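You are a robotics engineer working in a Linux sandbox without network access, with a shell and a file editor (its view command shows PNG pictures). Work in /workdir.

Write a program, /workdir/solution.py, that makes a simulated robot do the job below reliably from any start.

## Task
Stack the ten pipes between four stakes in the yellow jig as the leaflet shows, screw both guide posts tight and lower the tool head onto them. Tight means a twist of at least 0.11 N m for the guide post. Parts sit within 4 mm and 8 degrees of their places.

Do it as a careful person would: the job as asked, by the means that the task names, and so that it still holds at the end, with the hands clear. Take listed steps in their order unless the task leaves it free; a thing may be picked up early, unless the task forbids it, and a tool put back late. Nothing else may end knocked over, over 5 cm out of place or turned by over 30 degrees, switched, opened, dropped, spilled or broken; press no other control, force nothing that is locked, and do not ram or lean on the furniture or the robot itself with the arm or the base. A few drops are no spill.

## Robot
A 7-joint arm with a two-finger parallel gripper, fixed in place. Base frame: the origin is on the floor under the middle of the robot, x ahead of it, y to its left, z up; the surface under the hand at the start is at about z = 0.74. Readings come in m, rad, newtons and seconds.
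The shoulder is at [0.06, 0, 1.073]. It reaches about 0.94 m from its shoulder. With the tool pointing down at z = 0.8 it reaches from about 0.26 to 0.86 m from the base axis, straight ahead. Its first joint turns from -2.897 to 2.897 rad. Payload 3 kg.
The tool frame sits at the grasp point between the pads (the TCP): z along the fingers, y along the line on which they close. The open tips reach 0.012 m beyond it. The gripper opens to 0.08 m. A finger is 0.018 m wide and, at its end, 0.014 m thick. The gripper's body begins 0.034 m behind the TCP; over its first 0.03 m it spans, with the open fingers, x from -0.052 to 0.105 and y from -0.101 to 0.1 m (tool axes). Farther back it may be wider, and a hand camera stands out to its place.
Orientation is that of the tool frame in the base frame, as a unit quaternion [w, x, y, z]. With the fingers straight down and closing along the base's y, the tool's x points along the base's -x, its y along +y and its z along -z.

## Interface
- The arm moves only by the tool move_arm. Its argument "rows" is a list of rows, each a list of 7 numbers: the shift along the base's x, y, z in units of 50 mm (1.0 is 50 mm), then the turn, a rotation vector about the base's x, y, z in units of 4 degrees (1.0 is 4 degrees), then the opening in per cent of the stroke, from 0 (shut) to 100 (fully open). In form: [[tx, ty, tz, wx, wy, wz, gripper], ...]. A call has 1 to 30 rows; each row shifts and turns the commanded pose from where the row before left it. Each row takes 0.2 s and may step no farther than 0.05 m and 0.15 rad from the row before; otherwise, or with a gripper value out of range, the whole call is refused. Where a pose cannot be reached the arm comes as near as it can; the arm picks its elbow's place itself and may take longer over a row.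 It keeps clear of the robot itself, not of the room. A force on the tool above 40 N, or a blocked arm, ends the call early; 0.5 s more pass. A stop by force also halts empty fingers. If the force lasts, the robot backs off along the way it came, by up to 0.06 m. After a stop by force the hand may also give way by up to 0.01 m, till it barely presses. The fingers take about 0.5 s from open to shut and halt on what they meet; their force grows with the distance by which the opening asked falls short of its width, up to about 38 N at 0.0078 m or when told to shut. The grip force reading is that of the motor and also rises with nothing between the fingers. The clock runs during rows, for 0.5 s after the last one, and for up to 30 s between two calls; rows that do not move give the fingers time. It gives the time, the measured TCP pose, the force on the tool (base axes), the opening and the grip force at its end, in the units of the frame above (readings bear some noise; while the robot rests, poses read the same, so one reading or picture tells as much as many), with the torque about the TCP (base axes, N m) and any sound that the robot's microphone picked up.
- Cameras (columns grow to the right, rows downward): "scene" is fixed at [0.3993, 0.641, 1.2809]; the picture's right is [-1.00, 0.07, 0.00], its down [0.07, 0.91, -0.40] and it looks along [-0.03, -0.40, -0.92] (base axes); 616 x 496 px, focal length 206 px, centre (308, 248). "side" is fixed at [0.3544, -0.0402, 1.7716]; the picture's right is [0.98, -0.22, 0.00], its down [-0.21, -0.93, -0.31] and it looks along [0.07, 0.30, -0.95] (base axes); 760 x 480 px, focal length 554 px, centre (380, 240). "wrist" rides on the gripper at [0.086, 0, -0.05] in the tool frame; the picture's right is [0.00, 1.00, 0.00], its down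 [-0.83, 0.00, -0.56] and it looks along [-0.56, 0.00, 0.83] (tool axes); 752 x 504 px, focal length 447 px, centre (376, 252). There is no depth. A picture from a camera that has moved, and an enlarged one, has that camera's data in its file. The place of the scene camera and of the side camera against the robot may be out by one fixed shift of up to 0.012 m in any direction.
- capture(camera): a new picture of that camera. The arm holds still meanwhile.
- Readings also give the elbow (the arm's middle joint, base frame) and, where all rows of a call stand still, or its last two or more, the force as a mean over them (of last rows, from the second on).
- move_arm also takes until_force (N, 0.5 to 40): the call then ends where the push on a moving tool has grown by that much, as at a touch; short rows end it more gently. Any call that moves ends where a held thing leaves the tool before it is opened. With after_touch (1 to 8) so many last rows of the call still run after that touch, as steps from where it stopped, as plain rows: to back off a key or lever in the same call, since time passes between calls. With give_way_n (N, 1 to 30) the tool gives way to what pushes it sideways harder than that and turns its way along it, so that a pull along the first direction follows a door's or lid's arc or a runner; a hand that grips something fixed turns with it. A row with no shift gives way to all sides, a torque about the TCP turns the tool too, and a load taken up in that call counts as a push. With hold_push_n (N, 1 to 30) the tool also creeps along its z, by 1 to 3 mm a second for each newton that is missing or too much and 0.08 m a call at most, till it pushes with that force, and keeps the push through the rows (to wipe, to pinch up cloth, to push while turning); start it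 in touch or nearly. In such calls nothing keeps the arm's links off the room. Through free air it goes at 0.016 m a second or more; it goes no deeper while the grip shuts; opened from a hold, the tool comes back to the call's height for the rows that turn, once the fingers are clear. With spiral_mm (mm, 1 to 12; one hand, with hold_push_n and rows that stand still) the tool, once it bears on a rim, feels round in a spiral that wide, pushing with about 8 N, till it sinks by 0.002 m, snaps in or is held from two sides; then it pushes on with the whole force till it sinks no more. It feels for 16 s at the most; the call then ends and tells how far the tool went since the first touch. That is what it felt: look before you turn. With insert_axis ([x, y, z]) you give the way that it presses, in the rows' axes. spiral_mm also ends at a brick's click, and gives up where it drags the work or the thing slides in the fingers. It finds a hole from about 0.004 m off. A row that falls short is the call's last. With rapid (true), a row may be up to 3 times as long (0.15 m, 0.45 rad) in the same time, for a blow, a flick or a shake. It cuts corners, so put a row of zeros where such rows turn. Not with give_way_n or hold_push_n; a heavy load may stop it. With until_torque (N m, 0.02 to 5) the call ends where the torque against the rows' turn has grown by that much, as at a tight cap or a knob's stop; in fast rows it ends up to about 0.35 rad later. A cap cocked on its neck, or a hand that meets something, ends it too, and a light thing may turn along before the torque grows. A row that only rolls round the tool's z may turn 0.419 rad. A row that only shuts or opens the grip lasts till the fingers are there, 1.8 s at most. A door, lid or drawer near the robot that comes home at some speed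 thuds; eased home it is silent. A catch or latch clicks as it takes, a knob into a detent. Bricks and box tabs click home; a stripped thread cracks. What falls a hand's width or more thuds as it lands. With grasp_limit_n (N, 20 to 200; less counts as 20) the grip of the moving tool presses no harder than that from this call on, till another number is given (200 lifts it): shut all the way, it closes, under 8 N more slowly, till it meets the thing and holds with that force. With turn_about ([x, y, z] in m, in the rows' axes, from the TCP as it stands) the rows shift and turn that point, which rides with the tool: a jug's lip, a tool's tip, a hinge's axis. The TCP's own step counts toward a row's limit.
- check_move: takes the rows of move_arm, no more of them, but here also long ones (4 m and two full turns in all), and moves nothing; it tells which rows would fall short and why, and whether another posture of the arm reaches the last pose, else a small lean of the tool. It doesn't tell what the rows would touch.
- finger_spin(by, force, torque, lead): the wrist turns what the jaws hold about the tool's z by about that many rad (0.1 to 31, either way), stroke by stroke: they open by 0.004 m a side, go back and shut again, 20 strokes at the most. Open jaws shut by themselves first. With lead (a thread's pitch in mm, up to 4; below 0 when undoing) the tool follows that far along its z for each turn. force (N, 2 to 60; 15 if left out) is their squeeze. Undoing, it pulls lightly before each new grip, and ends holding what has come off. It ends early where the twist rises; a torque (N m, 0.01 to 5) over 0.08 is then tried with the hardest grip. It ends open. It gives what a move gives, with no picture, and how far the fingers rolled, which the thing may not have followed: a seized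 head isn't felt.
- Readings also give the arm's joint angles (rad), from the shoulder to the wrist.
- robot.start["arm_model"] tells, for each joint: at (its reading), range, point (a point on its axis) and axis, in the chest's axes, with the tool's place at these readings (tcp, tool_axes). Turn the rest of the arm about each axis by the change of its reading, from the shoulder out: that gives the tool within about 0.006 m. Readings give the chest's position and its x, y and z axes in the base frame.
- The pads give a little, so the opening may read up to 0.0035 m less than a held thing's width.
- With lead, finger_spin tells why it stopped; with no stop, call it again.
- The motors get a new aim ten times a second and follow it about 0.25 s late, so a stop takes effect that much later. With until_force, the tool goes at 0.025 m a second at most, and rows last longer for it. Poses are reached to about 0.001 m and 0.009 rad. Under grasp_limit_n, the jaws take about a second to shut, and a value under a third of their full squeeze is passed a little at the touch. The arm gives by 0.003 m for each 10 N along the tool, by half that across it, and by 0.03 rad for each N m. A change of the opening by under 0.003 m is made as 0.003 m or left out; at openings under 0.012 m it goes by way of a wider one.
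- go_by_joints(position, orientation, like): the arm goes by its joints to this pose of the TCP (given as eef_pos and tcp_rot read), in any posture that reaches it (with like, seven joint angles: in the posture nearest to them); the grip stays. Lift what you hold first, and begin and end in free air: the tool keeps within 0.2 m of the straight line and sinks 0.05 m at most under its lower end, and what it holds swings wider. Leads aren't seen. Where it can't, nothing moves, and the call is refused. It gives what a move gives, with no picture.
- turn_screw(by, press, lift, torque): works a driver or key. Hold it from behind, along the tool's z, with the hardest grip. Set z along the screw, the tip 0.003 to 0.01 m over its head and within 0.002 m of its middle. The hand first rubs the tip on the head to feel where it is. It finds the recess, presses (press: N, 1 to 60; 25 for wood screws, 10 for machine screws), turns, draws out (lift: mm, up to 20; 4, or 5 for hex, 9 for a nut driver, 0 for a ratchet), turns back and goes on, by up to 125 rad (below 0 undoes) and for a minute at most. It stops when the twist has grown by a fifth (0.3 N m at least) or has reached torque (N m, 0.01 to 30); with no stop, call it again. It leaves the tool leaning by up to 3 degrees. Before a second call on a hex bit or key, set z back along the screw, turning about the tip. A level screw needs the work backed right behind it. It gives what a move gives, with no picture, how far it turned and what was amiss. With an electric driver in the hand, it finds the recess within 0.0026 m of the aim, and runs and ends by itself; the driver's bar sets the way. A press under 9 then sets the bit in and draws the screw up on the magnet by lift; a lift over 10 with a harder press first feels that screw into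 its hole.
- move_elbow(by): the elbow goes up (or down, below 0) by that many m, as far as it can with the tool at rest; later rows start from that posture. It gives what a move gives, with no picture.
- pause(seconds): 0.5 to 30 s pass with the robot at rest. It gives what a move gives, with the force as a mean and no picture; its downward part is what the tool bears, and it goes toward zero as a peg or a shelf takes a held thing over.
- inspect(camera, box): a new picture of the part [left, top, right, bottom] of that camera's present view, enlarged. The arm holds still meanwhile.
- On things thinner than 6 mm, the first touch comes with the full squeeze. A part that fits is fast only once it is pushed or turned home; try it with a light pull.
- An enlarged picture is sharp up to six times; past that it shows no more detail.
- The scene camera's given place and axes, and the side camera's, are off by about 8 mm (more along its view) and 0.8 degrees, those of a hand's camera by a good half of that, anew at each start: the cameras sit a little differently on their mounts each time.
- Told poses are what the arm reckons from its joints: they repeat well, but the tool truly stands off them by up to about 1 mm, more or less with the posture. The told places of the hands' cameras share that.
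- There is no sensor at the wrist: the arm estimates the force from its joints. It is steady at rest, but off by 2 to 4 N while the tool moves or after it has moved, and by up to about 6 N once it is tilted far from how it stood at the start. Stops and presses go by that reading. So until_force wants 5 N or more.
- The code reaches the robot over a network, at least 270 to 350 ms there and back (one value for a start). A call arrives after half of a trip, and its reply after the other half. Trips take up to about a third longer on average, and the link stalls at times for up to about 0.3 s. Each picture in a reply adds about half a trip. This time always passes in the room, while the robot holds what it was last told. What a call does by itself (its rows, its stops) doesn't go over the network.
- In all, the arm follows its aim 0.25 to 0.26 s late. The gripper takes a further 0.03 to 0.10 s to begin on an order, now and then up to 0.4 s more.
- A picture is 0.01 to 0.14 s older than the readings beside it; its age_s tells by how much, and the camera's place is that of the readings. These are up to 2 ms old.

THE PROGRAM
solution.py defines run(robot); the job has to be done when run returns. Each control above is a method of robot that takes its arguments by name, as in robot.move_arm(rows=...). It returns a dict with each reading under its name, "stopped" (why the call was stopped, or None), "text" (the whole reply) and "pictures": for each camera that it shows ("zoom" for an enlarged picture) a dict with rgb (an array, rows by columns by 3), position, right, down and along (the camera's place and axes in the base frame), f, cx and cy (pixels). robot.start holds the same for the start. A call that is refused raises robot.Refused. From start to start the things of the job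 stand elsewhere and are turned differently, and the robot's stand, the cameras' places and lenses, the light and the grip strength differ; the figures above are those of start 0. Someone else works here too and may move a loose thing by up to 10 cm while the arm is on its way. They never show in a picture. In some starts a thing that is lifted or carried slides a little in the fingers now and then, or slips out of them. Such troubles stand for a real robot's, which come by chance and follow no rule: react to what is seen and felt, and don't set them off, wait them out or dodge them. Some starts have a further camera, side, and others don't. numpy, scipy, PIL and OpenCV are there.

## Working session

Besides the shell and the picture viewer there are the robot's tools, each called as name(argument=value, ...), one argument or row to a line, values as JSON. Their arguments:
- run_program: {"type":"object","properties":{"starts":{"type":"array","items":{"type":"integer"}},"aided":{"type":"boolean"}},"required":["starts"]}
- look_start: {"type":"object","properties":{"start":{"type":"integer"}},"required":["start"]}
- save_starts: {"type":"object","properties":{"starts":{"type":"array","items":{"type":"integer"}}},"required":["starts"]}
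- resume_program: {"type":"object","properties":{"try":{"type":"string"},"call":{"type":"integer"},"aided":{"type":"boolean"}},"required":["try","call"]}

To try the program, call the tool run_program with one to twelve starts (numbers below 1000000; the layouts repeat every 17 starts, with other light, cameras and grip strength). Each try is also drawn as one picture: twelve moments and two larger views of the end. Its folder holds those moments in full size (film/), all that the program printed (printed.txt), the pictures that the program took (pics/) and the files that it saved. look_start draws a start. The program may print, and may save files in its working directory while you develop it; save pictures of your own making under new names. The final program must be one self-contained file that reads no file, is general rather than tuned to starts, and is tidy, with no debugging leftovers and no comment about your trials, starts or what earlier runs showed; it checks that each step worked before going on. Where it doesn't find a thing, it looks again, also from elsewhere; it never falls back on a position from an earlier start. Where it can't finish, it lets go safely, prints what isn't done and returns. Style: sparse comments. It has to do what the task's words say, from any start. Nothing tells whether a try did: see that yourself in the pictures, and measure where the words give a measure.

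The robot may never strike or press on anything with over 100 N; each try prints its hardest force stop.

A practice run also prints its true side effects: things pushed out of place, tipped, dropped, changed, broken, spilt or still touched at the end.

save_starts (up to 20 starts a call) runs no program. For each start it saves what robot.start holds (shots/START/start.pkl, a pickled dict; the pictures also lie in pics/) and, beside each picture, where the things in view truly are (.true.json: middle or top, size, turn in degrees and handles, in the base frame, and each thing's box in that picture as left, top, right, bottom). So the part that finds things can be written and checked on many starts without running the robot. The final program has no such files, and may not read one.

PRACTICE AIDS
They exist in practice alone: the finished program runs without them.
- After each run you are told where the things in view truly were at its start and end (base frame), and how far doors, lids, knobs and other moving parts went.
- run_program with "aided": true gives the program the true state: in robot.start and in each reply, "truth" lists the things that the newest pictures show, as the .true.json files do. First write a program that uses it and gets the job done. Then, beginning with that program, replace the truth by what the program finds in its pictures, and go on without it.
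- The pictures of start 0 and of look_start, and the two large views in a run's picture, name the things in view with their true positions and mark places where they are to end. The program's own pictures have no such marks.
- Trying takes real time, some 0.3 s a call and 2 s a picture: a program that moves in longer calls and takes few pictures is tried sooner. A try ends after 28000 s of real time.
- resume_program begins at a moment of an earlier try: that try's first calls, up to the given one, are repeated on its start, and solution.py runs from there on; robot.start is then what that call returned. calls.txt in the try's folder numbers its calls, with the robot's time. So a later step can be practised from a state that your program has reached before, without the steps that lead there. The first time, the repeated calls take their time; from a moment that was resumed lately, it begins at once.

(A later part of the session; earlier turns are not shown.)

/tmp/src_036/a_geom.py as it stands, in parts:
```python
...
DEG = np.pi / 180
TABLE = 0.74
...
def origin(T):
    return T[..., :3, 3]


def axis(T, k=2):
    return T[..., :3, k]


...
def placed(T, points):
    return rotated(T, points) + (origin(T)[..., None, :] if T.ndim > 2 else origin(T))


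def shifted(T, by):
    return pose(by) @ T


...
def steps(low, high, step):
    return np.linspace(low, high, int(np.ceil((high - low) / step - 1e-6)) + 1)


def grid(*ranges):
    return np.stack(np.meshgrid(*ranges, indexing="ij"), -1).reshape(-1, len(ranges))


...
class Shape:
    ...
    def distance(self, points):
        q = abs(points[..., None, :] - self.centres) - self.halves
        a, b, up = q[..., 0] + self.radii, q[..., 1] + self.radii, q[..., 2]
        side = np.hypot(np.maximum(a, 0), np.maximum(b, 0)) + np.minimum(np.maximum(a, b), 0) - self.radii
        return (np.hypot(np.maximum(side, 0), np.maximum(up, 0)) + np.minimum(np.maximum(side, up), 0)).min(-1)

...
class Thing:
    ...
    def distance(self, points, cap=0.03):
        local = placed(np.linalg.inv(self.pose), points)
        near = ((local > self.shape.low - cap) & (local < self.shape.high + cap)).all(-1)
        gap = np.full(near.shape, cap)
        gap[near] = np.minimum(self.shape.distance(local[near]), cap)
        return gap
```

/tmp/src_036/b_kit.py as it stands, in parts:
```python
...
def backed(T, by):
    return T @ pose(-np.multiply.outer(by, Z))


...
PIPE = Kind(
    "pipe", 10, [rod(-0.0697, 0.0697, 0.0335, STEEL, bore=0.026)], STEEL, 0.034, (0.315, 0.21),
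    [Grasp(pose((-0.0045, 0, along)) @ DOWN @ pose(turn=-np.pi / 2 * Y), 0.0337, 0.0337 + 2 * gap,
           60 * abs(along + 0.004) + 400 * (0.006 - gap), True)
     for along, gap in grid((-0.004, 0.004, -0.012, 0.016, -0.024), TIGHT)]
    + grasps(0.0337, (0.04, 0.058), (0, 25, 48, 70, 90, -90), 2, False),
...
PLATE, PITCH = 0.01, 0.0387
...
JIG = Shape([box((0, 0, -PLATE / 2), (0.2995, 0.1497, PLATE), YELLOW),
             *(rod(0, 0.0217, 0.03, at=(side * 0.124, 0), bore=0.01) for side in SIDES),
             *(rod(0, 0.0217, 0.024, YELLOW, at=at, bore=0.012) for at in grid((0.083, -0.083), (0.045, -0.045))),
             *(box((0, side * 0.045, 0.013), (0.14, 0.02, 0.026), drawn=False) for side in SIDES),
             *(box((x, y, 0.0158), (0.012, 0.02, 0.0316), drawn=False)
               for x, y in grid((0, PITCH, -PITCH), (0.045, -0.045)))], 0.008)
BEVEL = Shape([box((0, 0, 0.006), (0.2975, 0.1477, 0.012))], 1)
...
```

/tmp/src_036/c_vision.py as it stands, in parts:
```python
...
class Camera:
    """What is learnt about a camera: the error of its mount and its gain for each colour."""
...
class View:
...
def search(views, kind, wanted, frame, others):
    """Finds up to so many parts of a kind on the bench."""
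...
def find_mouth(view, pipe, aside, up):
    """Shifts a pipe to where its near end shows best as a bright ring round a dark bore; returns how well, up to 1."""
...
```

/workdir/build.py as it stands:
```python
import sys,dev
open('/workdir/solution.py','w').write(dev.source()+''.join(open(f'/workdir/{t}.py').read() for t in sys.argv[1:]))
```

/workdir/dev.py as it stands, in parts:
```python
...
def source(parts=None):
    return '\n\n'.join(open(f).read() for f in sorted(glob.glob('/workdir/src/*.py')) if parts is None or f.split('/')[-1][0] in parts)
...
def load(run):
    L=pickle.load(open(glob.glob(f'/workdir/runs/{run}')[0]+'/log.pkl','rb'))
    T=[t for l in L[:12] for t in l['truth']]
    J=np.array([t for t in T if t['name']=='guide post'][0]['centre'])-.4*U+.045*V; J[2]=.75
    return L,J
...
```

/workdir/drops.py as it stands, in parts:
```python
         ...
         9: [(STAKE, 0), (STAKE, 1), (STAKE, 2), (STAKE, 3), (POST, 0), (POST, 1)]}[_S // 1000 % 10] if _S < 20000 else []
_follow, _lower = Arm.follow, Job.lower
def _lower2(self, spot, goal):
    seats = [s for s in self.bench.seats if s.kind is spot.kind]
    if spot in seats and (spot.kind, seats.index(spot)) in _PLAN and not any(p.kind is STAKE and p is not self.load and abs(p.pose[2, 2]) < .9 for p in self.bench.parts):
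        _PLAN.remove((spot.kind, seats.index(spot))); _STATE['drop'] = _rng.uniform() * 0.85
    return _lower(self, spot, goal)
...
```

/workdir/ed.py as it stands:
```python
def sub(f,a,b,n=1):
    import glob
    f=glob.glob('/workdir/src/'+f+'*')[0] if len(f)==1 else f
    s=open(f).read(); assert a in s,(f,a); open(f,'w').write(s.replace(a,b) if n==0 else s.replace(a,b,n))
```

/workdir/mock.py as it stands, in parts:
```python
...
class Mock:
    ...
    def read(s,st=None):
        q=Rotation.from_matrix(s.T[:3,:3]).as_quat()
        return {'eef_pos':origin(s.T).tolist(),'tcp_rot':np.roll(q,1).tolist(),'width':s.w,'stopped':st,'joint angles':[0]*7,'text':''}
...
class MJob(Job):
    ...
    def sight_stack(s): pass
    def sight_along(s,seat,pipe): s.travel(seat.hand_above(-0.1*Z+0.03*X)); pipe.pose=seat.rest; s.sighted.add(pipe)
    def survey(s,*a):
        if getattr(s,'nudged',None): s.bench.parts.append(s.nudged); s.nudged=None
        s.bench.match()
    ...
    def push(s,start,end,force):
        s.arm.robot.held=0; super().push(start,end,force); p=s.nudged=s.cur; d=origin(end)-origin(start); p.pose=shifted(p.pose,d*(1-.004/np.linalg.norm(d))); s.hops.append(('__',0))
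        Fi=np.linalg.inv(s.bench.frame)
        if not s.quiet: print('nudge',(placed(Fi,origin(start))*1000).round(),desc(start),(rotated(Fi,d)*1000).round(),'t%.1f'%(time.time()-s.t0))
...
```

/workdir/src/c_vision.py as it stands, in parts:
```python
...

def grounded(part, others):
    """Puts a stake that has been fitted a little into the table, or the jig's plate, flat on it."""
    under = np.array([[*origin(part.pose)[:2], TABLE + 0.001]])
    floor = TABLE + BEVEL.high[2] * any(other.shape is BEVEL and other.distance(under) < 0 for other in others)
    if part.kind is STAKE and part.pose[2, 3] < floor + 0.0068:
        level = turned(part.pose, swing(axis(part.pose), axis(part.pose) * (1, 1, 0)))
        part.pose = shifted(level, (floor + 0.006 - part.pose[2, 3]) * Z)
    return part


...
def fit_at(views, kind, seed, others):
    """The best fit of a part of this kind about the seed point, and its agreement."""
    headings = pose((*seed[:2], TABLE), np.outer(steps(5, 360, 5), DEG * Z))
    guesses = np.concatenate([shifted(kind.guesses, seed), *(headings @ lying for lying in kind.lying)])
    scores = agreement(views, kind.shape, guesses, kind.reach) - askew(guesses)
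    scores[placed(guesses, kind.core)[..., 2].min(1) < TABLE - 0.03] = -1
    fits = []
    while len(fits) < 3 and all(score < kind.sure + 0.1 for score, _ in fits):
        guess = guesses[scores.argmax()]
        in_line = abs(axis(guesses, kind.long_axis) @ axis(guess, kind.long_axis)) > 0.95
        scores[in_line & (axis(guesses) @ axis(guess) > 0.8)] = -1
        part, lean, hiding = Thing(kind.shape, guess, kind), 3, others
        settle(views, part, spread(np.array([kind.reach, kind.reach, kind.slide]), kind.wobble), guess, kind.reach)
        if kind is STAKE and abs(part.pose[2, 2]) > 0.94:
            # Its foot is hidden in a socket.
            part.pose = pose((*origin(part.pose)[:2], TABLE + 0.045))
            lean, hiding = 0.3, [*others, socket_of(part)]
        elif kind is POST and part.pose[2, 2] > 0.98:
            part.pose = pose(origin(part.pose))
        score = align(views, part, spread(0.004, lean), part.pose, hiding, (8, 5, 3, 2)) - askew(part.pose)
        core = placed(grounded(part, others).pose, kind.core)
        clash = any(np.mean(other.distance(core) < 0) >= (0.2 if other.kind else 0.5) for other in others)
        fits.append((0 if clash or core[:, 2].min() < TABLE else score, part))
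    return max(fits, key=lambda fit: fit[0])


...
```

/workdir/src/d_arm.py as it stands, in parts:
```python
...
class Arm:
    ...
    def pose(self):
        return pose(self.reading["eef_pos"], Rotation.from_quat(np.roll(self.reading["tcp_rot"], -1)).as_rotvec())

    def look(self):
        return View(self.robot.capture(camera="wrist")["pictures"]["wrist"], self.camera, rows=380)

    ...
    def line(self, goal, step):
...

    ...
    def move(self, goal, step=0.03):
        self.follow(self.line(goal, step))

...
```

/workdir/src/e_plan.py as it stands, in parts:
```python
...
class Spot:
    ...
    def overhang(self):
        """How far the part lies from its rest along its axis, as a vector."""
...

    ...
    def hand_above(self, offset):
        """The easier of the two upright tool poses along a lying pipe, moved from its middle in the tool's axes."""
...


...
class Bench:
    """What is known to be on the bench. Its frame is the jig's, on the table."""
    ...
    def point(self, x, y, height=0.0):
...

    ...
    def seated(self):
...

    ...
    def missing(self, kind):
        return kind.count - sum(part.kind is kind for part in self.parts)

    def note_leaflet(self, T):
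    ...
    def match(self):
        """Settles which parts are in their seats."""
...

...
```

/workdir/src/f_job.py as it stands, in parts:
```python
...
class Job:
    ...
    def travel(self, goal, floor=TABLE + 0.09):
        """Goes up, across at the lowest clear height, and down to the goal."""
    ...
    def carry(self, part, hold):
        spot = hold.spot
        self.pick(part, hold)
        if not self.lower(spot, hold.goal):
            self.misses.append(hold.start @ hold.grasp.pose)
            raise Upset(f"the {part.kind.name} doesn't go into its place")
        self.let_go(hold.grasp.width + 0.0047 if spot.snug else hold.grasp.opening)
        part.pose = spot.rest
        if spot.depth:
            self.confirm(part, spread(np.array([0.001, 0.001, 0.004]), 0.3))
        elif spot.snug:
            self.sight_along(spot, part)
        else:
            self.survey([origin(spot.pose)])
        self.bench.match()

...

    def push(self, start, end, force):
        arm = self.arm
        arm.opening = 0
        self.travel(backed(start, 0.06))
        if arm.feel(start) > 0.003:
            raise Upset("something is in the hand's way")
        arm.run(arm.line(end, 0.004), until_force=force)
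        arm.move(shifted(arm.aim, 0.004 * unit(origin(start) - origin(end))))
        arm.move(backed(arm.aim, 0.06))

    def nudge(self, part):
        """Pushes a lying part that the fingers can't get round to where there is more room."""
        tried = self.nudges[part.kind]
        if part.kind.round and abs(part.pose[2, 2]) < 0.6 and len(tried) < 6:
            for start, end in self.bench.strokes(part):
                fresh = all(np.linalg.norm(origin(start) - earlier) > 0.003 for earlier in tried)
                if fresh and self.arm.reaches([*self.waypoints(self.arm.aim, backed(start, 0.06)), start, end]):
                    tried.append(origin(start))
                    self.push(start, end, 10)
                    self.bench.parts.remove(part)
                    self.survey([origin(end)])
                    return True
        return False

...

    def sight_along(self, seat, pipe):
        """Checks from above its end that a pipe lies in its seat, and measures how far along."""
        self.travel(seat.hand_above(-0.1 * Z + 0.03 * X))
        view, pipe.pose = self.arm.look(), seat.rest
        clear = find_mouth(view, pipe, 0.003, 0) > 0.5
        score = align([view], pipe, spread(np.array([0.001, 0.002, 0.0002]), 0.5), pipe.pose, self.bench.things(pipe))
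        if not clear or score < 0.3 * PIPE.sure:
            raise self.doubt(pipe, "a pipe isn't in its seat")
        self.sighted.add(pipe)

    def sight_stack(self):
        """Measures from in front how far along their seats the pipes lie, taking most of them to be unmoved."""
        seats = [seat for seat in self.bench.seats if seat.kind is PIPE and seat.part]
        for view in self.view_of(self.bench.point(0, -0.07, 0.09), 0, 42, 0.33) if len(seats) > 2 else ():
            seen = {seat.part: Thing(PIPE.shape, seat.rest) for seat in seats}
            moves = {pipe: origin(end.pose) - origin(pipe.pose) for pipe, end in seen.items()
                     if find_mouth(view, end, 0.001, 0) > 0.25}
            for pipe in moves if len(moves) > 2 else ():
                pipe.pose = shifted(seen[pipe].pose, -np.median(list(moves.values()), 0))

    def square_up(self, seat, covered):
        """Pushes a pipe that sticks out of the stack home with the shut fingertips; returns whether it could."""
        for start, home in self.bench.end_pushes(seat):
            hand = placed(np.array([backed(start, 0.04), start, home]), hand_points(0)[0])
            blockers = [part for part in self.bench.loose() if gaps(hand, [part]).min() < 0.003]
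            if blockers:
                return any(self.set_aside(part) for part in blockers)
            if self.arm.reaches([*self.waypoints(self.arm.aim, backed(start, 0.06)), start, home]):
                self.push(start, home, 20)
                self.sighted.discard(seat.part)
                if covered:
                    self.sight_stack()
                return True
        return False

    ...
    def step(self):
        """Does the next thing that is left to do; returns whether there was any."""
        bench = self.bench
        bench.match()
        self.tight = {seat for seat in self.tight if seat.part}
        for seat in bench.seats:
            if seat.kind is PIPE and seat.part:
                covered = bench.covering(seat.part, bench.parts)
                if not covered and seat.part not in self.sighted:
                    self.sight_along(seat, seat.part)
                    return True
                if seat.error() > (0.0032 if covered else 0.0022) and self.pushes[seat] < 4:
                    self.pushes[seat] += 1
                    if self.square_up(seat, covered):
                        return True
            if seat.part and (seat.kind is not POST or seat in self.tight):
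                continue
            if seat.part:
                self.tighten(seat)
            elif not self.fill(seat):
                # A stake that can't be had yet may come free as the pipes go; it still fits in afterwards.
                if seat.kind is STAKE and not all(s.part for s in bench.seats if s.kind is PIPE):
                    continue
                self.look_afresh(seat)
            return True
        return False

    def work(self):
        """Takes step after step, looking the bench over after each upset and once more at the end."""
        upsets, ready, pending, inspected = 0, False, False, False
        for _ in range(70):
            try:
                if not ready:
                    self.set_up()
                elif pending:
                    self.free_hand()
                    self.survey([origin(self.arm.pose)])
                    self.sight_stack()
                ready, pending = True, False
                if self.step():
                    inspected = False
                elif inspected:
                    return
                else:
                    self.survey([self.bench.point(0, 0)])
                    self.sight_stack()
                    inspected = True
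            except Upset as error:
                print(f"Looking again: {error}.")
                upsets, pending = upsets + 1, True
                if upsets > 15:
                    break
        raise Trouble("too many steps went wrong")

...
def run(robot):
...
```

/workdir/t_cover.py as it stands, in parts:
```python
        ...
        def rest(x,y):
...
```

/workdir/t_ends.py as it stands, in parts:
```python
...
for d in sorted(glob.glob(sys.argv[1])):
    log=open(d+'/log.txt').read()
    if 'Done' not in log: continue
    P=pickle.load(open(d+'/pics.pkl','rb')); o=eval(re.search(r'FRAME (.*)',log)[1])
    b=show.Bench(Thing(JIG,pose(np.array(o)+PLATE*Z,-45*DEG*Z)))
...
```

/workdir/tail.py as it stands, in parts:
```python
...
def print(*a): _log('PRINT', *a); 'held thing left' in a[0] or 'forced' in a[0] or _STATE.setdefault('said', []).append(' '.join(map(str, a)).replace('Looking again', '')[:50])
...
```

View /workdir/v/a.png

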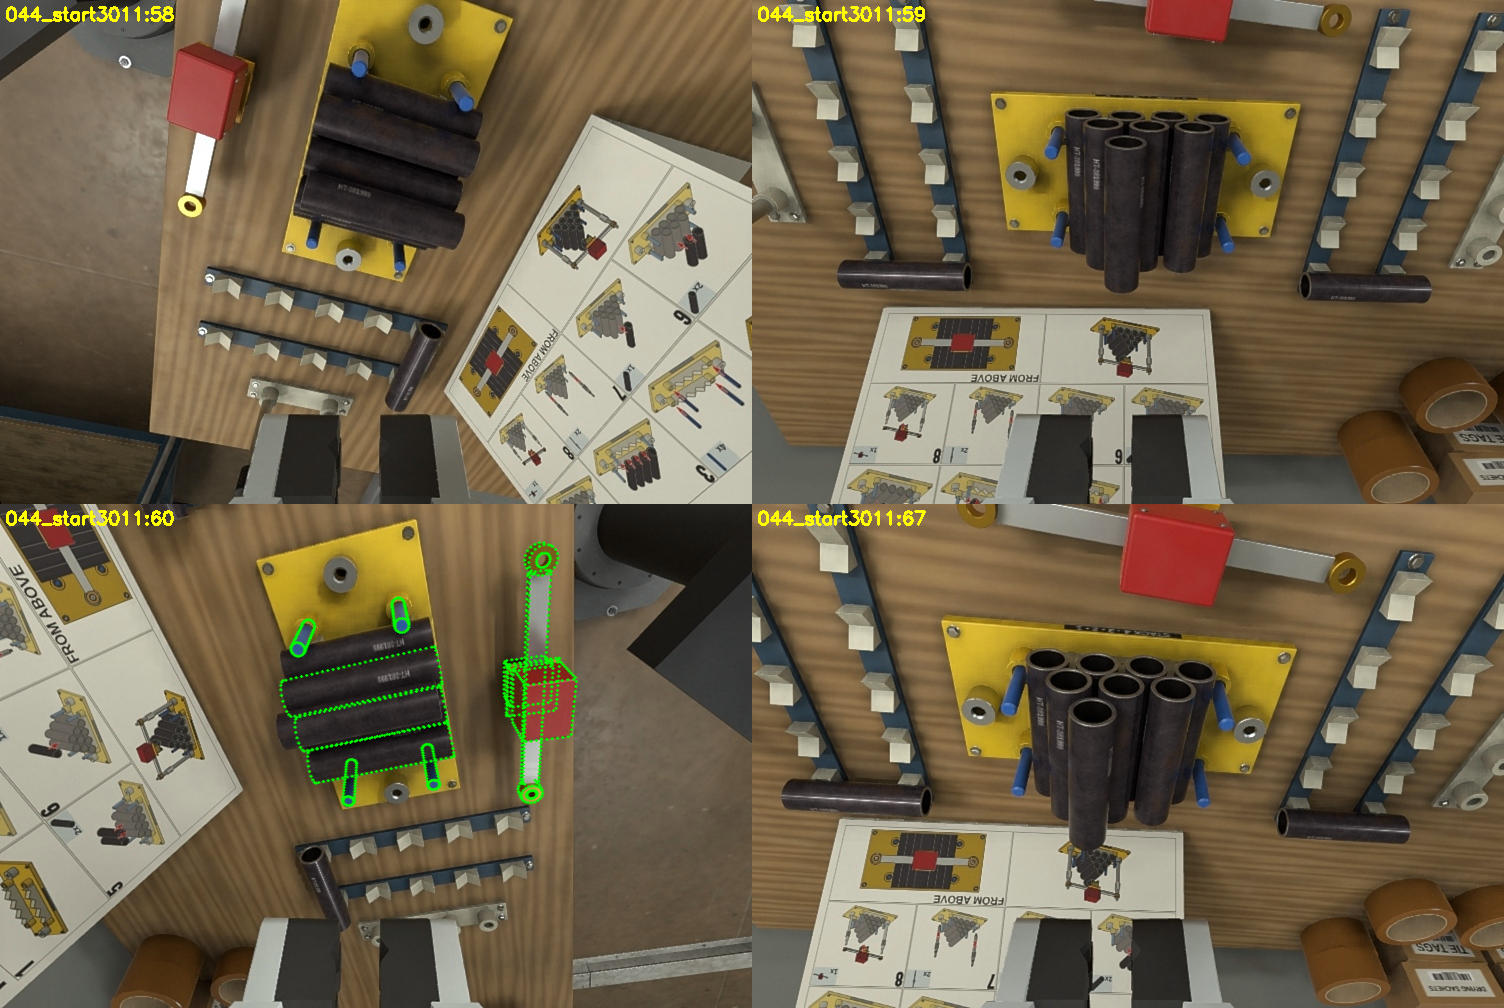

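```bash
cd /workdir && cat > /tmp/e4.py <<'EOF'
from ed import sub
sub('c', '''def find_mouth(view, pipe, aside, up):''', '''def find_mouth(view, pipe, far, aside, up):''')
sub('c', '''grid(steps(-0.02, 0.02, 0.0004), steps(-aside''', '''grid(steps(-far, far, 0.0004), steps(-aside''')
sub('c', '''find_mouth(view, seen, 0.001, 0.005)''', '''find_mouth(view, seen, 0.02, 0.001, 0.005)''')
EOF
PYTHONPATH=/workdir python /tmp/e4.py
cat > t_seats.py <<'EOF'
import dev,sys,pickle,glob,cv2,re,numpy as np
exec(dev.source('abcde'))
def view_of(p):
    c=Camera(); c.mount,c.light=p['mount'],p['light']
    return View({**p['pic'],'rgb':cv2.imdecode(p['pic']['rgb'],1)},c,380)
full,empty=[],[]
for d in sorted(glob.glob('runs/0[2-4]*')):
    try: L=open(d+'/log.txt').read()
    except Exception: continue
    m=re.search(r'FRAME (\[.*\])',L)
    if not m or 'STACK' not in L: continue
    J=np.array(eval(m[1])); b=Bench(Thing(JIG,pose(J+PLATE*Z,-45*DEG*Z))); seats=[s for s in b.seats if s.kind is PIPE]; last=None
    for i,p in enumerate(pickle.load(open(d+'/pics.pkl','rb'))):
        u,v,z=placed(np.linalg.inv(b.frame),origin(p['tool']))
        if not(p['truth'] and abs(u)<.04 and -.26<v<-.12 and .27<z<.345): continue
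        C=np.array([t['centre'] for t in p['truth'] if 'pipe' in t['name']] or [[0,0,0]])
        off=[placed(np.linalg.inv(s.rest),C) for s in seats]
        has=[next((o[2] for o in O if np.hypot(o[0],o[1])<.004 and abs(o[2])<.07),None) for O in off]
        if has==last: continue
        last=has; view=view_of(p)
        for s,h in zip(seats,has):
            under=[g is not None for t,g in zip(seats,has) if t.rest[2,3]<s.rest[2,3]-.01 and np.linalg.norm(origin(t.rest)-origin(s.rest))<.036]
            if not all(under): continue
            t=Thing(PIPE.shape,s.rest); sc=find_mouth(view,t,.03,.001,0); mv=(origin(t.pose)-origin(s.rest))@axis(s.rest)
            (empty if h is None else full).append((round(sc,2),d[5:],i,seats.index(s),round(mv*1e3,1),h and round(h*1e3,1)))
print(len(full),len(empty)); print('worst full',sorted(full)[:8]); print('best empty',sorted(empty)[::-1][:8])
print('off',[f for f in full if abs(f[4]-(f[5] or 0))>3][:10])
EOF
timeout 550 python t_seats.py
```

```text
403 28
worst full [(np.float64(0.01), '031_start6017', 62, 2, np.float64(-1.1), np.float64(1.3)), (np.float64(0.09), '031_start6017', 62, 1, np.float64(-13.4), np.float64(-0.1)), (np.float64(0.31), '030_start5001', 67, 1, np.float64(1.6), np.float64(-0.4)), (np.float64(0.61), '031_start5004', 67, 2, np.float64(1.1), np.float64(-0.4)), (np.float64(0.64), '044_start3018', 42, 1, np.float64(0.6), np.float64(-1.2)), (np.float64(0.65), '044_start3018', 53, 1, np.float64(0.6), np.float64(-1.2)), (np.float64(0.66), '035_start5007', 68, 1, np.float64(0.1), np.float64(-0.6)), (np.float64(0.68), '031_start5004', 67, 1, np.float64(1.7), np.float64(0.4))]
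best empty [(np.float64(0.5), '044_start3017', 52, 8, np.float64(-4.0), None), (np.float64(0.47), '044_start3016', 65, 8, np.float64(-3.5), None), (np.float64(0.45), '044_start3019', 48, 7, np.float64(-3.0), None), (np.float64(0.43), '044_start3018', 42, 6, np.float64(-3.7), None), (np.float64(0.4), '044_start3018', 53, 7, np.float64(-3.1), None), (np.float64(0.4), '044_start3017', 52, 7, np.float64(-3.0), None), (np.float64(0.4), '044_start3013', 50, 7, np.float64(-4.6), None), (np.float64(0.4), '044_start3011', 85, 8, np.float64(-1.5), None)]
off [(np.float64(0.09), '031_start6017', 62, 1, np.float64(-13.4), np.float64(-0.1))]
```

```bash
cd /workdir && sed -i 's/            if not all(under): continue\n//; /if not all(under): continue/d' t_seats.py && sed -i 's/round(sc,2)/round(float(sc),2)/; s/round(mv\*1e3,1),h and round(h\*1e3,1)/round(float(mv)*1e3,1),h and round(float(h)*1e3,1)/; s/sorted(full)\[:8\]/sorted(f for f in full if f[3]>3)[:4]/; s/sorted(empty)\[::-1\]\[:8\]/sorted(empty)[::-1][:5]/' t_seats.py && timeout 550 python t_seats.py
```

```text
403 57
worst full [(0.99, '031_start6017', 62, 4, -0.4, -0.8), (1.0, '030_start5001', 67, 4, 0.1, 1.1), (1.0, '030_start5001', 67, 5, -0.3, 0.4), (1.0, '030_start5001', 67, 6, 0.3, 1.1)]
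best empty [(0.5, '044_start3017', 52, 8, -4.0, None), (0.47, '044_start3016', 65, 8, -3.5, None), (0.45, '044_start3019', 48, 7, -3.0, None), (0.43, '044_start3018', 42, 6, -3.7, None), (0.4, '044_start3018', 53, 7, -3.1, None)]
off [(0.09, '031_start6017', 62, 1, -13.4, -0.1)]
```

```bash
cd /workdir && cat > /tmp/e5.py <<'EOF'
from ed import sub
sub('f', '''            self.sight_along(spot, part)
''', '''            self.sighted.discard(part)
''')
sub('f', '''    def sight_along(self, seat, pipe):
        """Checks from above its end that a pipe lies in its seat, and measures how far along."""
        self.travel(seat.hand_above(-0.1 * Z + 0.03 * X))
        view, pipe.pose = self.arm.look(), seat.rest
        clear = find_mouth(view, pipe, 0.003, 0) > 0.5
''', '''    def sight_along(self, seat):
        """Checks from above its end that a pipe lies in its seat, and measures how far along."""
        pipe, along = seat.part, seat.overhang()
        self.travel(shifted(seat.hand_above(-0.1 * Z + 0.03 * X), along))
        view, pipe.pose = self.arm.look(), shifted(seat.rest, along)
        clear = find_mouth(view, pipe, 0.02, 0.003, 0) > 0.5
''')
sub('f', '''        """Measures from in front how far along their seats the pipes lie, taking most of them to be unmoved."""
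        seats = [seat for seat in self.bench.seats if seat.kind is PIPE and seat.part]
        for view in self.view_of(self.bench.point(0, -0.07, 0.09), 0, 42, 0.33) if len(seats) > 2 else ():
            seen = {seat.part: Thing(PIPE.shape, seat.rest) for seat in seats}
            moves = {pipe: origin(end.pose) - origin(pipe.pose) for pipe, end in seen.items()
                     if find_mouth(view, end, 0.001, 0) > 0.25}
            for pipe in moves if len(moves) > 2 else ():
                pipe.pose = shifted(seen[pipe].pose, -np.median(list(moves.values()), 0))
''', '''        """Sees from in front which seats hold a pipe and how far along, taking most of them to lie true."""
        bench = self.bench
        bench.match()
        stacked = sum(part.kind is PIPE for part in bench.seated())
        for view in self.view_of(bench.point(0, -0.07, 0.09), 0, 42, 0.33) if stacked > 2 else ():
            seen = {seat: Thing(PIPE.shape, seat.rest, PIPE) for seat in bench.seats if seat.kind is PIPE}
            moves = {seat: origin(pipe.pose) - origin(seat.rest) for seat, pipe in seen.items()
                     if find_mouth(view, pipe, 0.025, 0.001, 0) > (0.25 if seat.part else 0.7)}
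            for seat in moves if len(moves) > 2 else ():
                if not seat.part:
                    seat.part = seen[seat]
                    bench.parts = [part for part in bench.parts if part.distance(origin(seat.rest)) > 0] + [seat.part]
                seat.part.pose = shifted(seen[seat].pose, -np.median(list(moves.values()), 0))
''')
sub('f', '''                self.sighted.discard(seat.part)
                if covered:
''', '''                seat.part.pose = seat.rest
                self.sighted.discard(seat.part)
                if covered:
''')
sub('f', '''                    self.sight_along(seat, seat.part)
''', '''                    self.sight_along(seat)
''')
sub('f', '''    def work(self):
''', '''    def inspect(self, target):
        """Looks over the stack and the bench about the target, trusting nothing that was seen before."""
        self.sighted.clear()
        self.sight_stack()
        self.survey([target])

    def work(self):
''')
sub('f', '''                    self.survey([origin(self.arm.pose)])
                    self.sight_stack()
''', '''                    self.inspect(origin(self.arm.pose))
''')
sub('f', '''                    self.survey([self.bench.point(0, 0)])
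                    self.sight_stack()
''', '''                    self.inspect(self.bench.point(0, 0))
''')
sub('f', 'for _ in range(70):', 'for _ in range(120):')
sub('e', '''        return kind.count - sum(part.kind is kind for part in self.parts)
''', '''        return max(kind.count - sum(part.kind is kind for part in self.parts), 0)
''')
sub('c', '''def grounded(part, others):
    """Puts a stake that has been fitted a little into the table, or the jig's plate, flat on it."""
    under = np.array([[*origin(part.pose)[:2], TABLE + 0.001]])
    floor = TABLE + BEVEL.high[2] * any(other.shape is BEVEL and other.distance(under) < 0 for other in others)
''', '''def floor_under(part, others):
    """The height of the table, or of the jig's plate, under the part's middle."""
    under = np.array([[*origin(part.pose)[:2], TABLE + 0.001]])
    return TABLE + BEVEL.high[2] * any(other.shape is BEVEL and other.distance(under) < 0 for other in others)


def grounded(part, others):
    """Puts a stake that has been fitted a little into the floor flat on it."""
    floor = floor_under(part, others)
''')
sub('c', '''        fits.append((0 if clash or core[:, 2].min() < TABLE else score, part))
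''', '''        sunk = core[:, 2].min() < TABLE or part.pose[2, 3] < floor_under(part, others) + kind.girth / 4
        fits.append((0 if clash or sunk else score, part))
''')
EOF
PYTHONPATH=/workdir python /tmp/e5.py; grep -n "class Thing" -A22 src/a_geom.py; grep -n "sight_along" mock.py t_*.py | cut -c1-120; grep -ln "find_mouth" *.py
```

```text
178:class Thing:
179-    def __init__(self, shape, T, kind=None):
180-        self.shape, self.pose, self.kind = shape, T, kind
181-
182-    def reaches_into(self, low, high):
183-        middle = placed(self.pose, (self.shape.low + self.shape.high) / 2)
184-        half = abs(self.pose[:3, :3]) @ (self.shape.high - self.shape.low) / 2
185-        return (middle - half < high).all() and (middle + half > low).all()
186-
187-    def distance(self, points, cap=0.03):
188-        local = placed(np.linalg.inv(self.pose), points)
189-        near = ((local > self.shape.low - cap) & (local < self.shape.high + cap)).all(-1)
190-        gap = np.full(near.shape, cap)
191-        gap[near] = np.minimum(self.shape.distance(local[near]), cap)
192-        return gap
mock.py:27:    def sight_along(s,seat,pipe): s.travel(seat.hand_above(-0.1*Z+0.03*X)); pipe.pose=seat.rest; s.sighted.ad
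solution.py
t_ends.py
t_seats.py
tail.py
```

```bash
cd /workdir && sed -i 's/    def sight_along(s,seat,pipe): s.travel(seat.hand_above(-0.1\*Z+0.03\*X)); pipe.pose=seat.rest; s.sighted.add(pipe)/    def sight_along(s,seat): s.travel(seat.hand_above(-0.1*Z+0.03*X)); seat.part.pose=seat.rest; s.sighted.add(seat.part)/' mock.py && timeout 200 python mock.py 0 5 12 | grep -v layout; grep "DROP\|PUSH\|search pipe\|until_force': 10\|PLAN pipe 1 [0-9]* .*->\|LEAF" runs/044_start3015/log.txt | cut -c1-190 | sed -n 1,34p
```

```text
17 283.8
17 283.40000000000003
18 297.6
  62.9 LEAF [ 38. 215.   0.]
  62.9 search pipe 10 of 10 views 10 pic 10 t 6.0 [0.57, 0.54, 0.53, 0.49, 0.0, 0.49, 0.48, 0.49, 0.54, 0.59, 0.44]
 223.5 PLAN pipe 1 0 t 0.1 [-255. -129.   36.] tilt 7 yaw 62 span 0.407 -> [58. -4. 54.] tilt 0 yaw 7 span 0.490 g [-4.5  0.  -4. ]
 253.8 PLAN pipe 1 0 t 0.1 [ 269. -128.   36.] tilt 7 yaw 123 span 0.430 -> [ 7. -4. 62.] tilt 0 yaw 2 span 0.485 g [-4.5  0.  -4. ]
 270.6 DROP pipe 0.06 [ 269. -128.  125.] tilt 7 yaw 122 span 0.418
 296.9 search pipe 1 of 1 views 3 pic 29 t 0.3 [0.5] [267. -97.  27.] [-1.0, -0.01, -0.0]
 296.9 PLAN pipe 1 11020 t 5.3 [271. -97.  31.] tilt 0 yaw 121 span 0.476 -> [ 7. -4. 62.] tilt 0 yaw 2 span 0.485 g [-4.5  0.  -4. ]
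 296.9 PUSH [179. -97.  35.] tilt 0 yaw 23 span 0.435 [80.   0.5  0. ]
 331.6    move_arm {'until_force': 10} z 0.7752 F [-0.6, -2.8, 1.9] Tz -0.03 w 0.0 stopped in row 8: TOUCH 
 350.9 search pipe 1 of 1 views 3 pic 32 t 0.4 [0.58] [270. -95.  27.] [1.0, 0.0, -0.01]
 350.9 PLAN pipe 1 11020 t 5.7 [274. -95.  31.] tilt 1 yaw 121 span 0.481 -> [ 7. -4. 62.] tilt 0 yaw 2 span 0.485 g [-4.5  0.  -4. ]
 350.9 PUSH [182. -95.  36.] tilt 0 yaw 23 span 0.438 [80.   0.2  0. ]
 385.4    move_arm {'until_force': 10} z 0.7758 F [1.9, -1.8, 0.3] Tz -0.07 w 0.0 stopped in row 8: TOUCH 
 404.5 search pipe 1 of 1 views 3 pic 35 t 0.3 [0.58] [273. -95.  27.] [1.0, 0.0, -0.0]
 404.5 PLAN pipe 1 11020 t 4.5 [277. -95.  31.] tilt 0 yaw 122 span 0.481 -> [ 7. -4. 62.] tilt 0 yaw 2 span 0.485 g [-4.5  0.  -4. ]
 404.5 PUSH [185. -95.  35.] tilt 0 yaw 23 span 0.439 [80.   0.1  0. ]
 436.9    move_arm {'until_force': 10} z 0.7751 F [-1.0, -3.4, 0.4] Tz 0.06 w 0.0 stopped in row 7: TOUCH 
 456.3 search pipe 1 of 1 views 3 pic 38 t 0.4 [0.54] [275. -95.  27.] [1.0, -0.0, -0.02]
 456.3 PLAN pipe 1 11020 t 5.2 [279. -95.  31.] tilt 1 yaw 122 span 0.484 -> [ 7. -4. 62.] tilt 0 yaw 2 span 0.485 g [-4.5  0.  -4. ]
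 456.3 PUSH [187. -95.  43.] tilt 0 yaw 23 span 0.438 [80. -0.  0.]
 490.6    move_arm {'until_force': 10} z 0.7828 F [-1.0, 0.2, 1.3] Tz 0.05 w 0.0 stopped in row 8: TOUCH 
 509.8 search pipe 1 of 1 views 3 pic 41 t 0.4 [0.58] [275. -95.  27.] [1.0, 0.0, -0.0]
 509.8 PLAN pipe 1 11020 t 4.7 [279. -95.  31.] tilt 0 yaw 122 span 0.483 -> [ 7. -4. 62.] tilt 0 yaw 2 span 0.485 g [-4.5  0.  -4. ]
 509.8 PUSH [188. -94.  38.] tilt 20 yaw 23 span 0.393 [80.   0.1  0. ]
 543.6    move_arm {'until_force': 10} z 0.7776 F [0.4, -1.4, 0.7] Tz 0.11 w 0.0 stopped in row 7: TOUCH 
 563.3 search pipe 1 of 1 views 3 pic 44 t 0.4 [0.59] [279. -95.  27.] [-1.0, 0.0, -0.0]
 563.3 PLAN pipe 1 11020 t 4.5 [275. -95.  31.] tilt 0 yaw -59 span 0.480 -> [ 7. -4. 62.] tilt 0 yaw 2 span 0.485 g [-4.5  0.  -4. ]
 563.3 PUSH [191. -95.  35.] tilt 0 yaw 23 span 0.441 [80.  -0.1  0. ]
 597.2    move_arm {'until_force': 10} z 0.7749 F [1.5, -2.2, 0.1] Tz -0.14 w 0.0 stopped in row 7: TOUCH 
 616.5 search pipe 1 of 1 views 3 pic 47 t 0.3 [0.57] [279. -95.  28.] [1.0, -0.0, -0.0]
 616.5 PLAN pipe 1 11020 t 4.6 [275. -95.  32.] tilt 0 yaw -59 span 0.480 -> [ 7. -4. 62.] tilt 0 yaw 2 span 0.485 g [-4.5  0.  -4. ]
 616.5 PLAN pipe 1 0 t 0.1 [-258.  -65.   36.] tilt 7 yaw 65 span 0.462 -> [ 7. -4. 62.] tilt 0 yaw 2 span 0.485 g [-4.5  0.  -4. ]
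 674.7 PLAN pipe 1 10020 t 4.6 [275. -95.  32.] tilt 0 yaw -59 span 0.480 -> [-31.  -4.  62.] tilt 0 yaw -2 span 0.484 g [-4.5  0.  -4. ]
 674.7 PLAN pipe 1 10020 t 5.7 [266. -63.  33.] tilt 0 yaw 119 span 0.503 -> [-31.  -4.  62.] tilt 0 yaw -2 span 0.484 g [-4.5  0.  -4. ]
```

```bash
cd /workdir && cat > /tmp/e6.py <<'EOF'
from ed import sub
sub('f', '''    def push(self, start, end, force):
        arm = self.arm
''', '''    def push(self, start, end, force):
        """A stroke of the shut fingertips; returns whether it came to its end."""
        arm = self.arm
''')
sub('f', '''        arm.run(arm.line(end, 0.004), until_force=force)
''', '''        through = arm.run(arm.line(end, 0.004), until_force=force)
''')
sub('f', '''        arm.move(backed(arm.aim, 0.06))

''', '''        arm.move(backed(arm.aim, 0.06))
        return through

''')
sub('f', '''> 0.003 for earlier in tried)''', '''> apart for earlier, apart in tried)''')
sub('f', '''                    tried.append(origin(start))
                    self.push(start, end, 10)
''', '''                    tried.append((origin(start), 0.003))
                    if not self.push(start, end, 10):
                        tried[-1] = origin(start), 0.03
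''')
sub('/workdir/drops.py', "_follow, _lower = ", "if _S // 1000 == 17: _PLAN = [(PIPE, int(k)) for k in _rng.choice(np.arange(2, 10), 3, replace=False)]\n_follow, _lower = ")
sub('/workdir/drops.py', "_rng.uniform() * 0.85", "_rng.uniform(0.55, 0.9) if _S // 1000 == 17 else _rng.uniform() * 0.85")
sub('/workdir/mock.py', "s.hops.append(('__',0))\n", "s.hops.append(('__',0))\n")
EOF
PYTHONPATH=/workdir python /tmp/e6.py; python build.py tail drops offs; awk 'length>120' src/*.py
```

```text
(no output)
```

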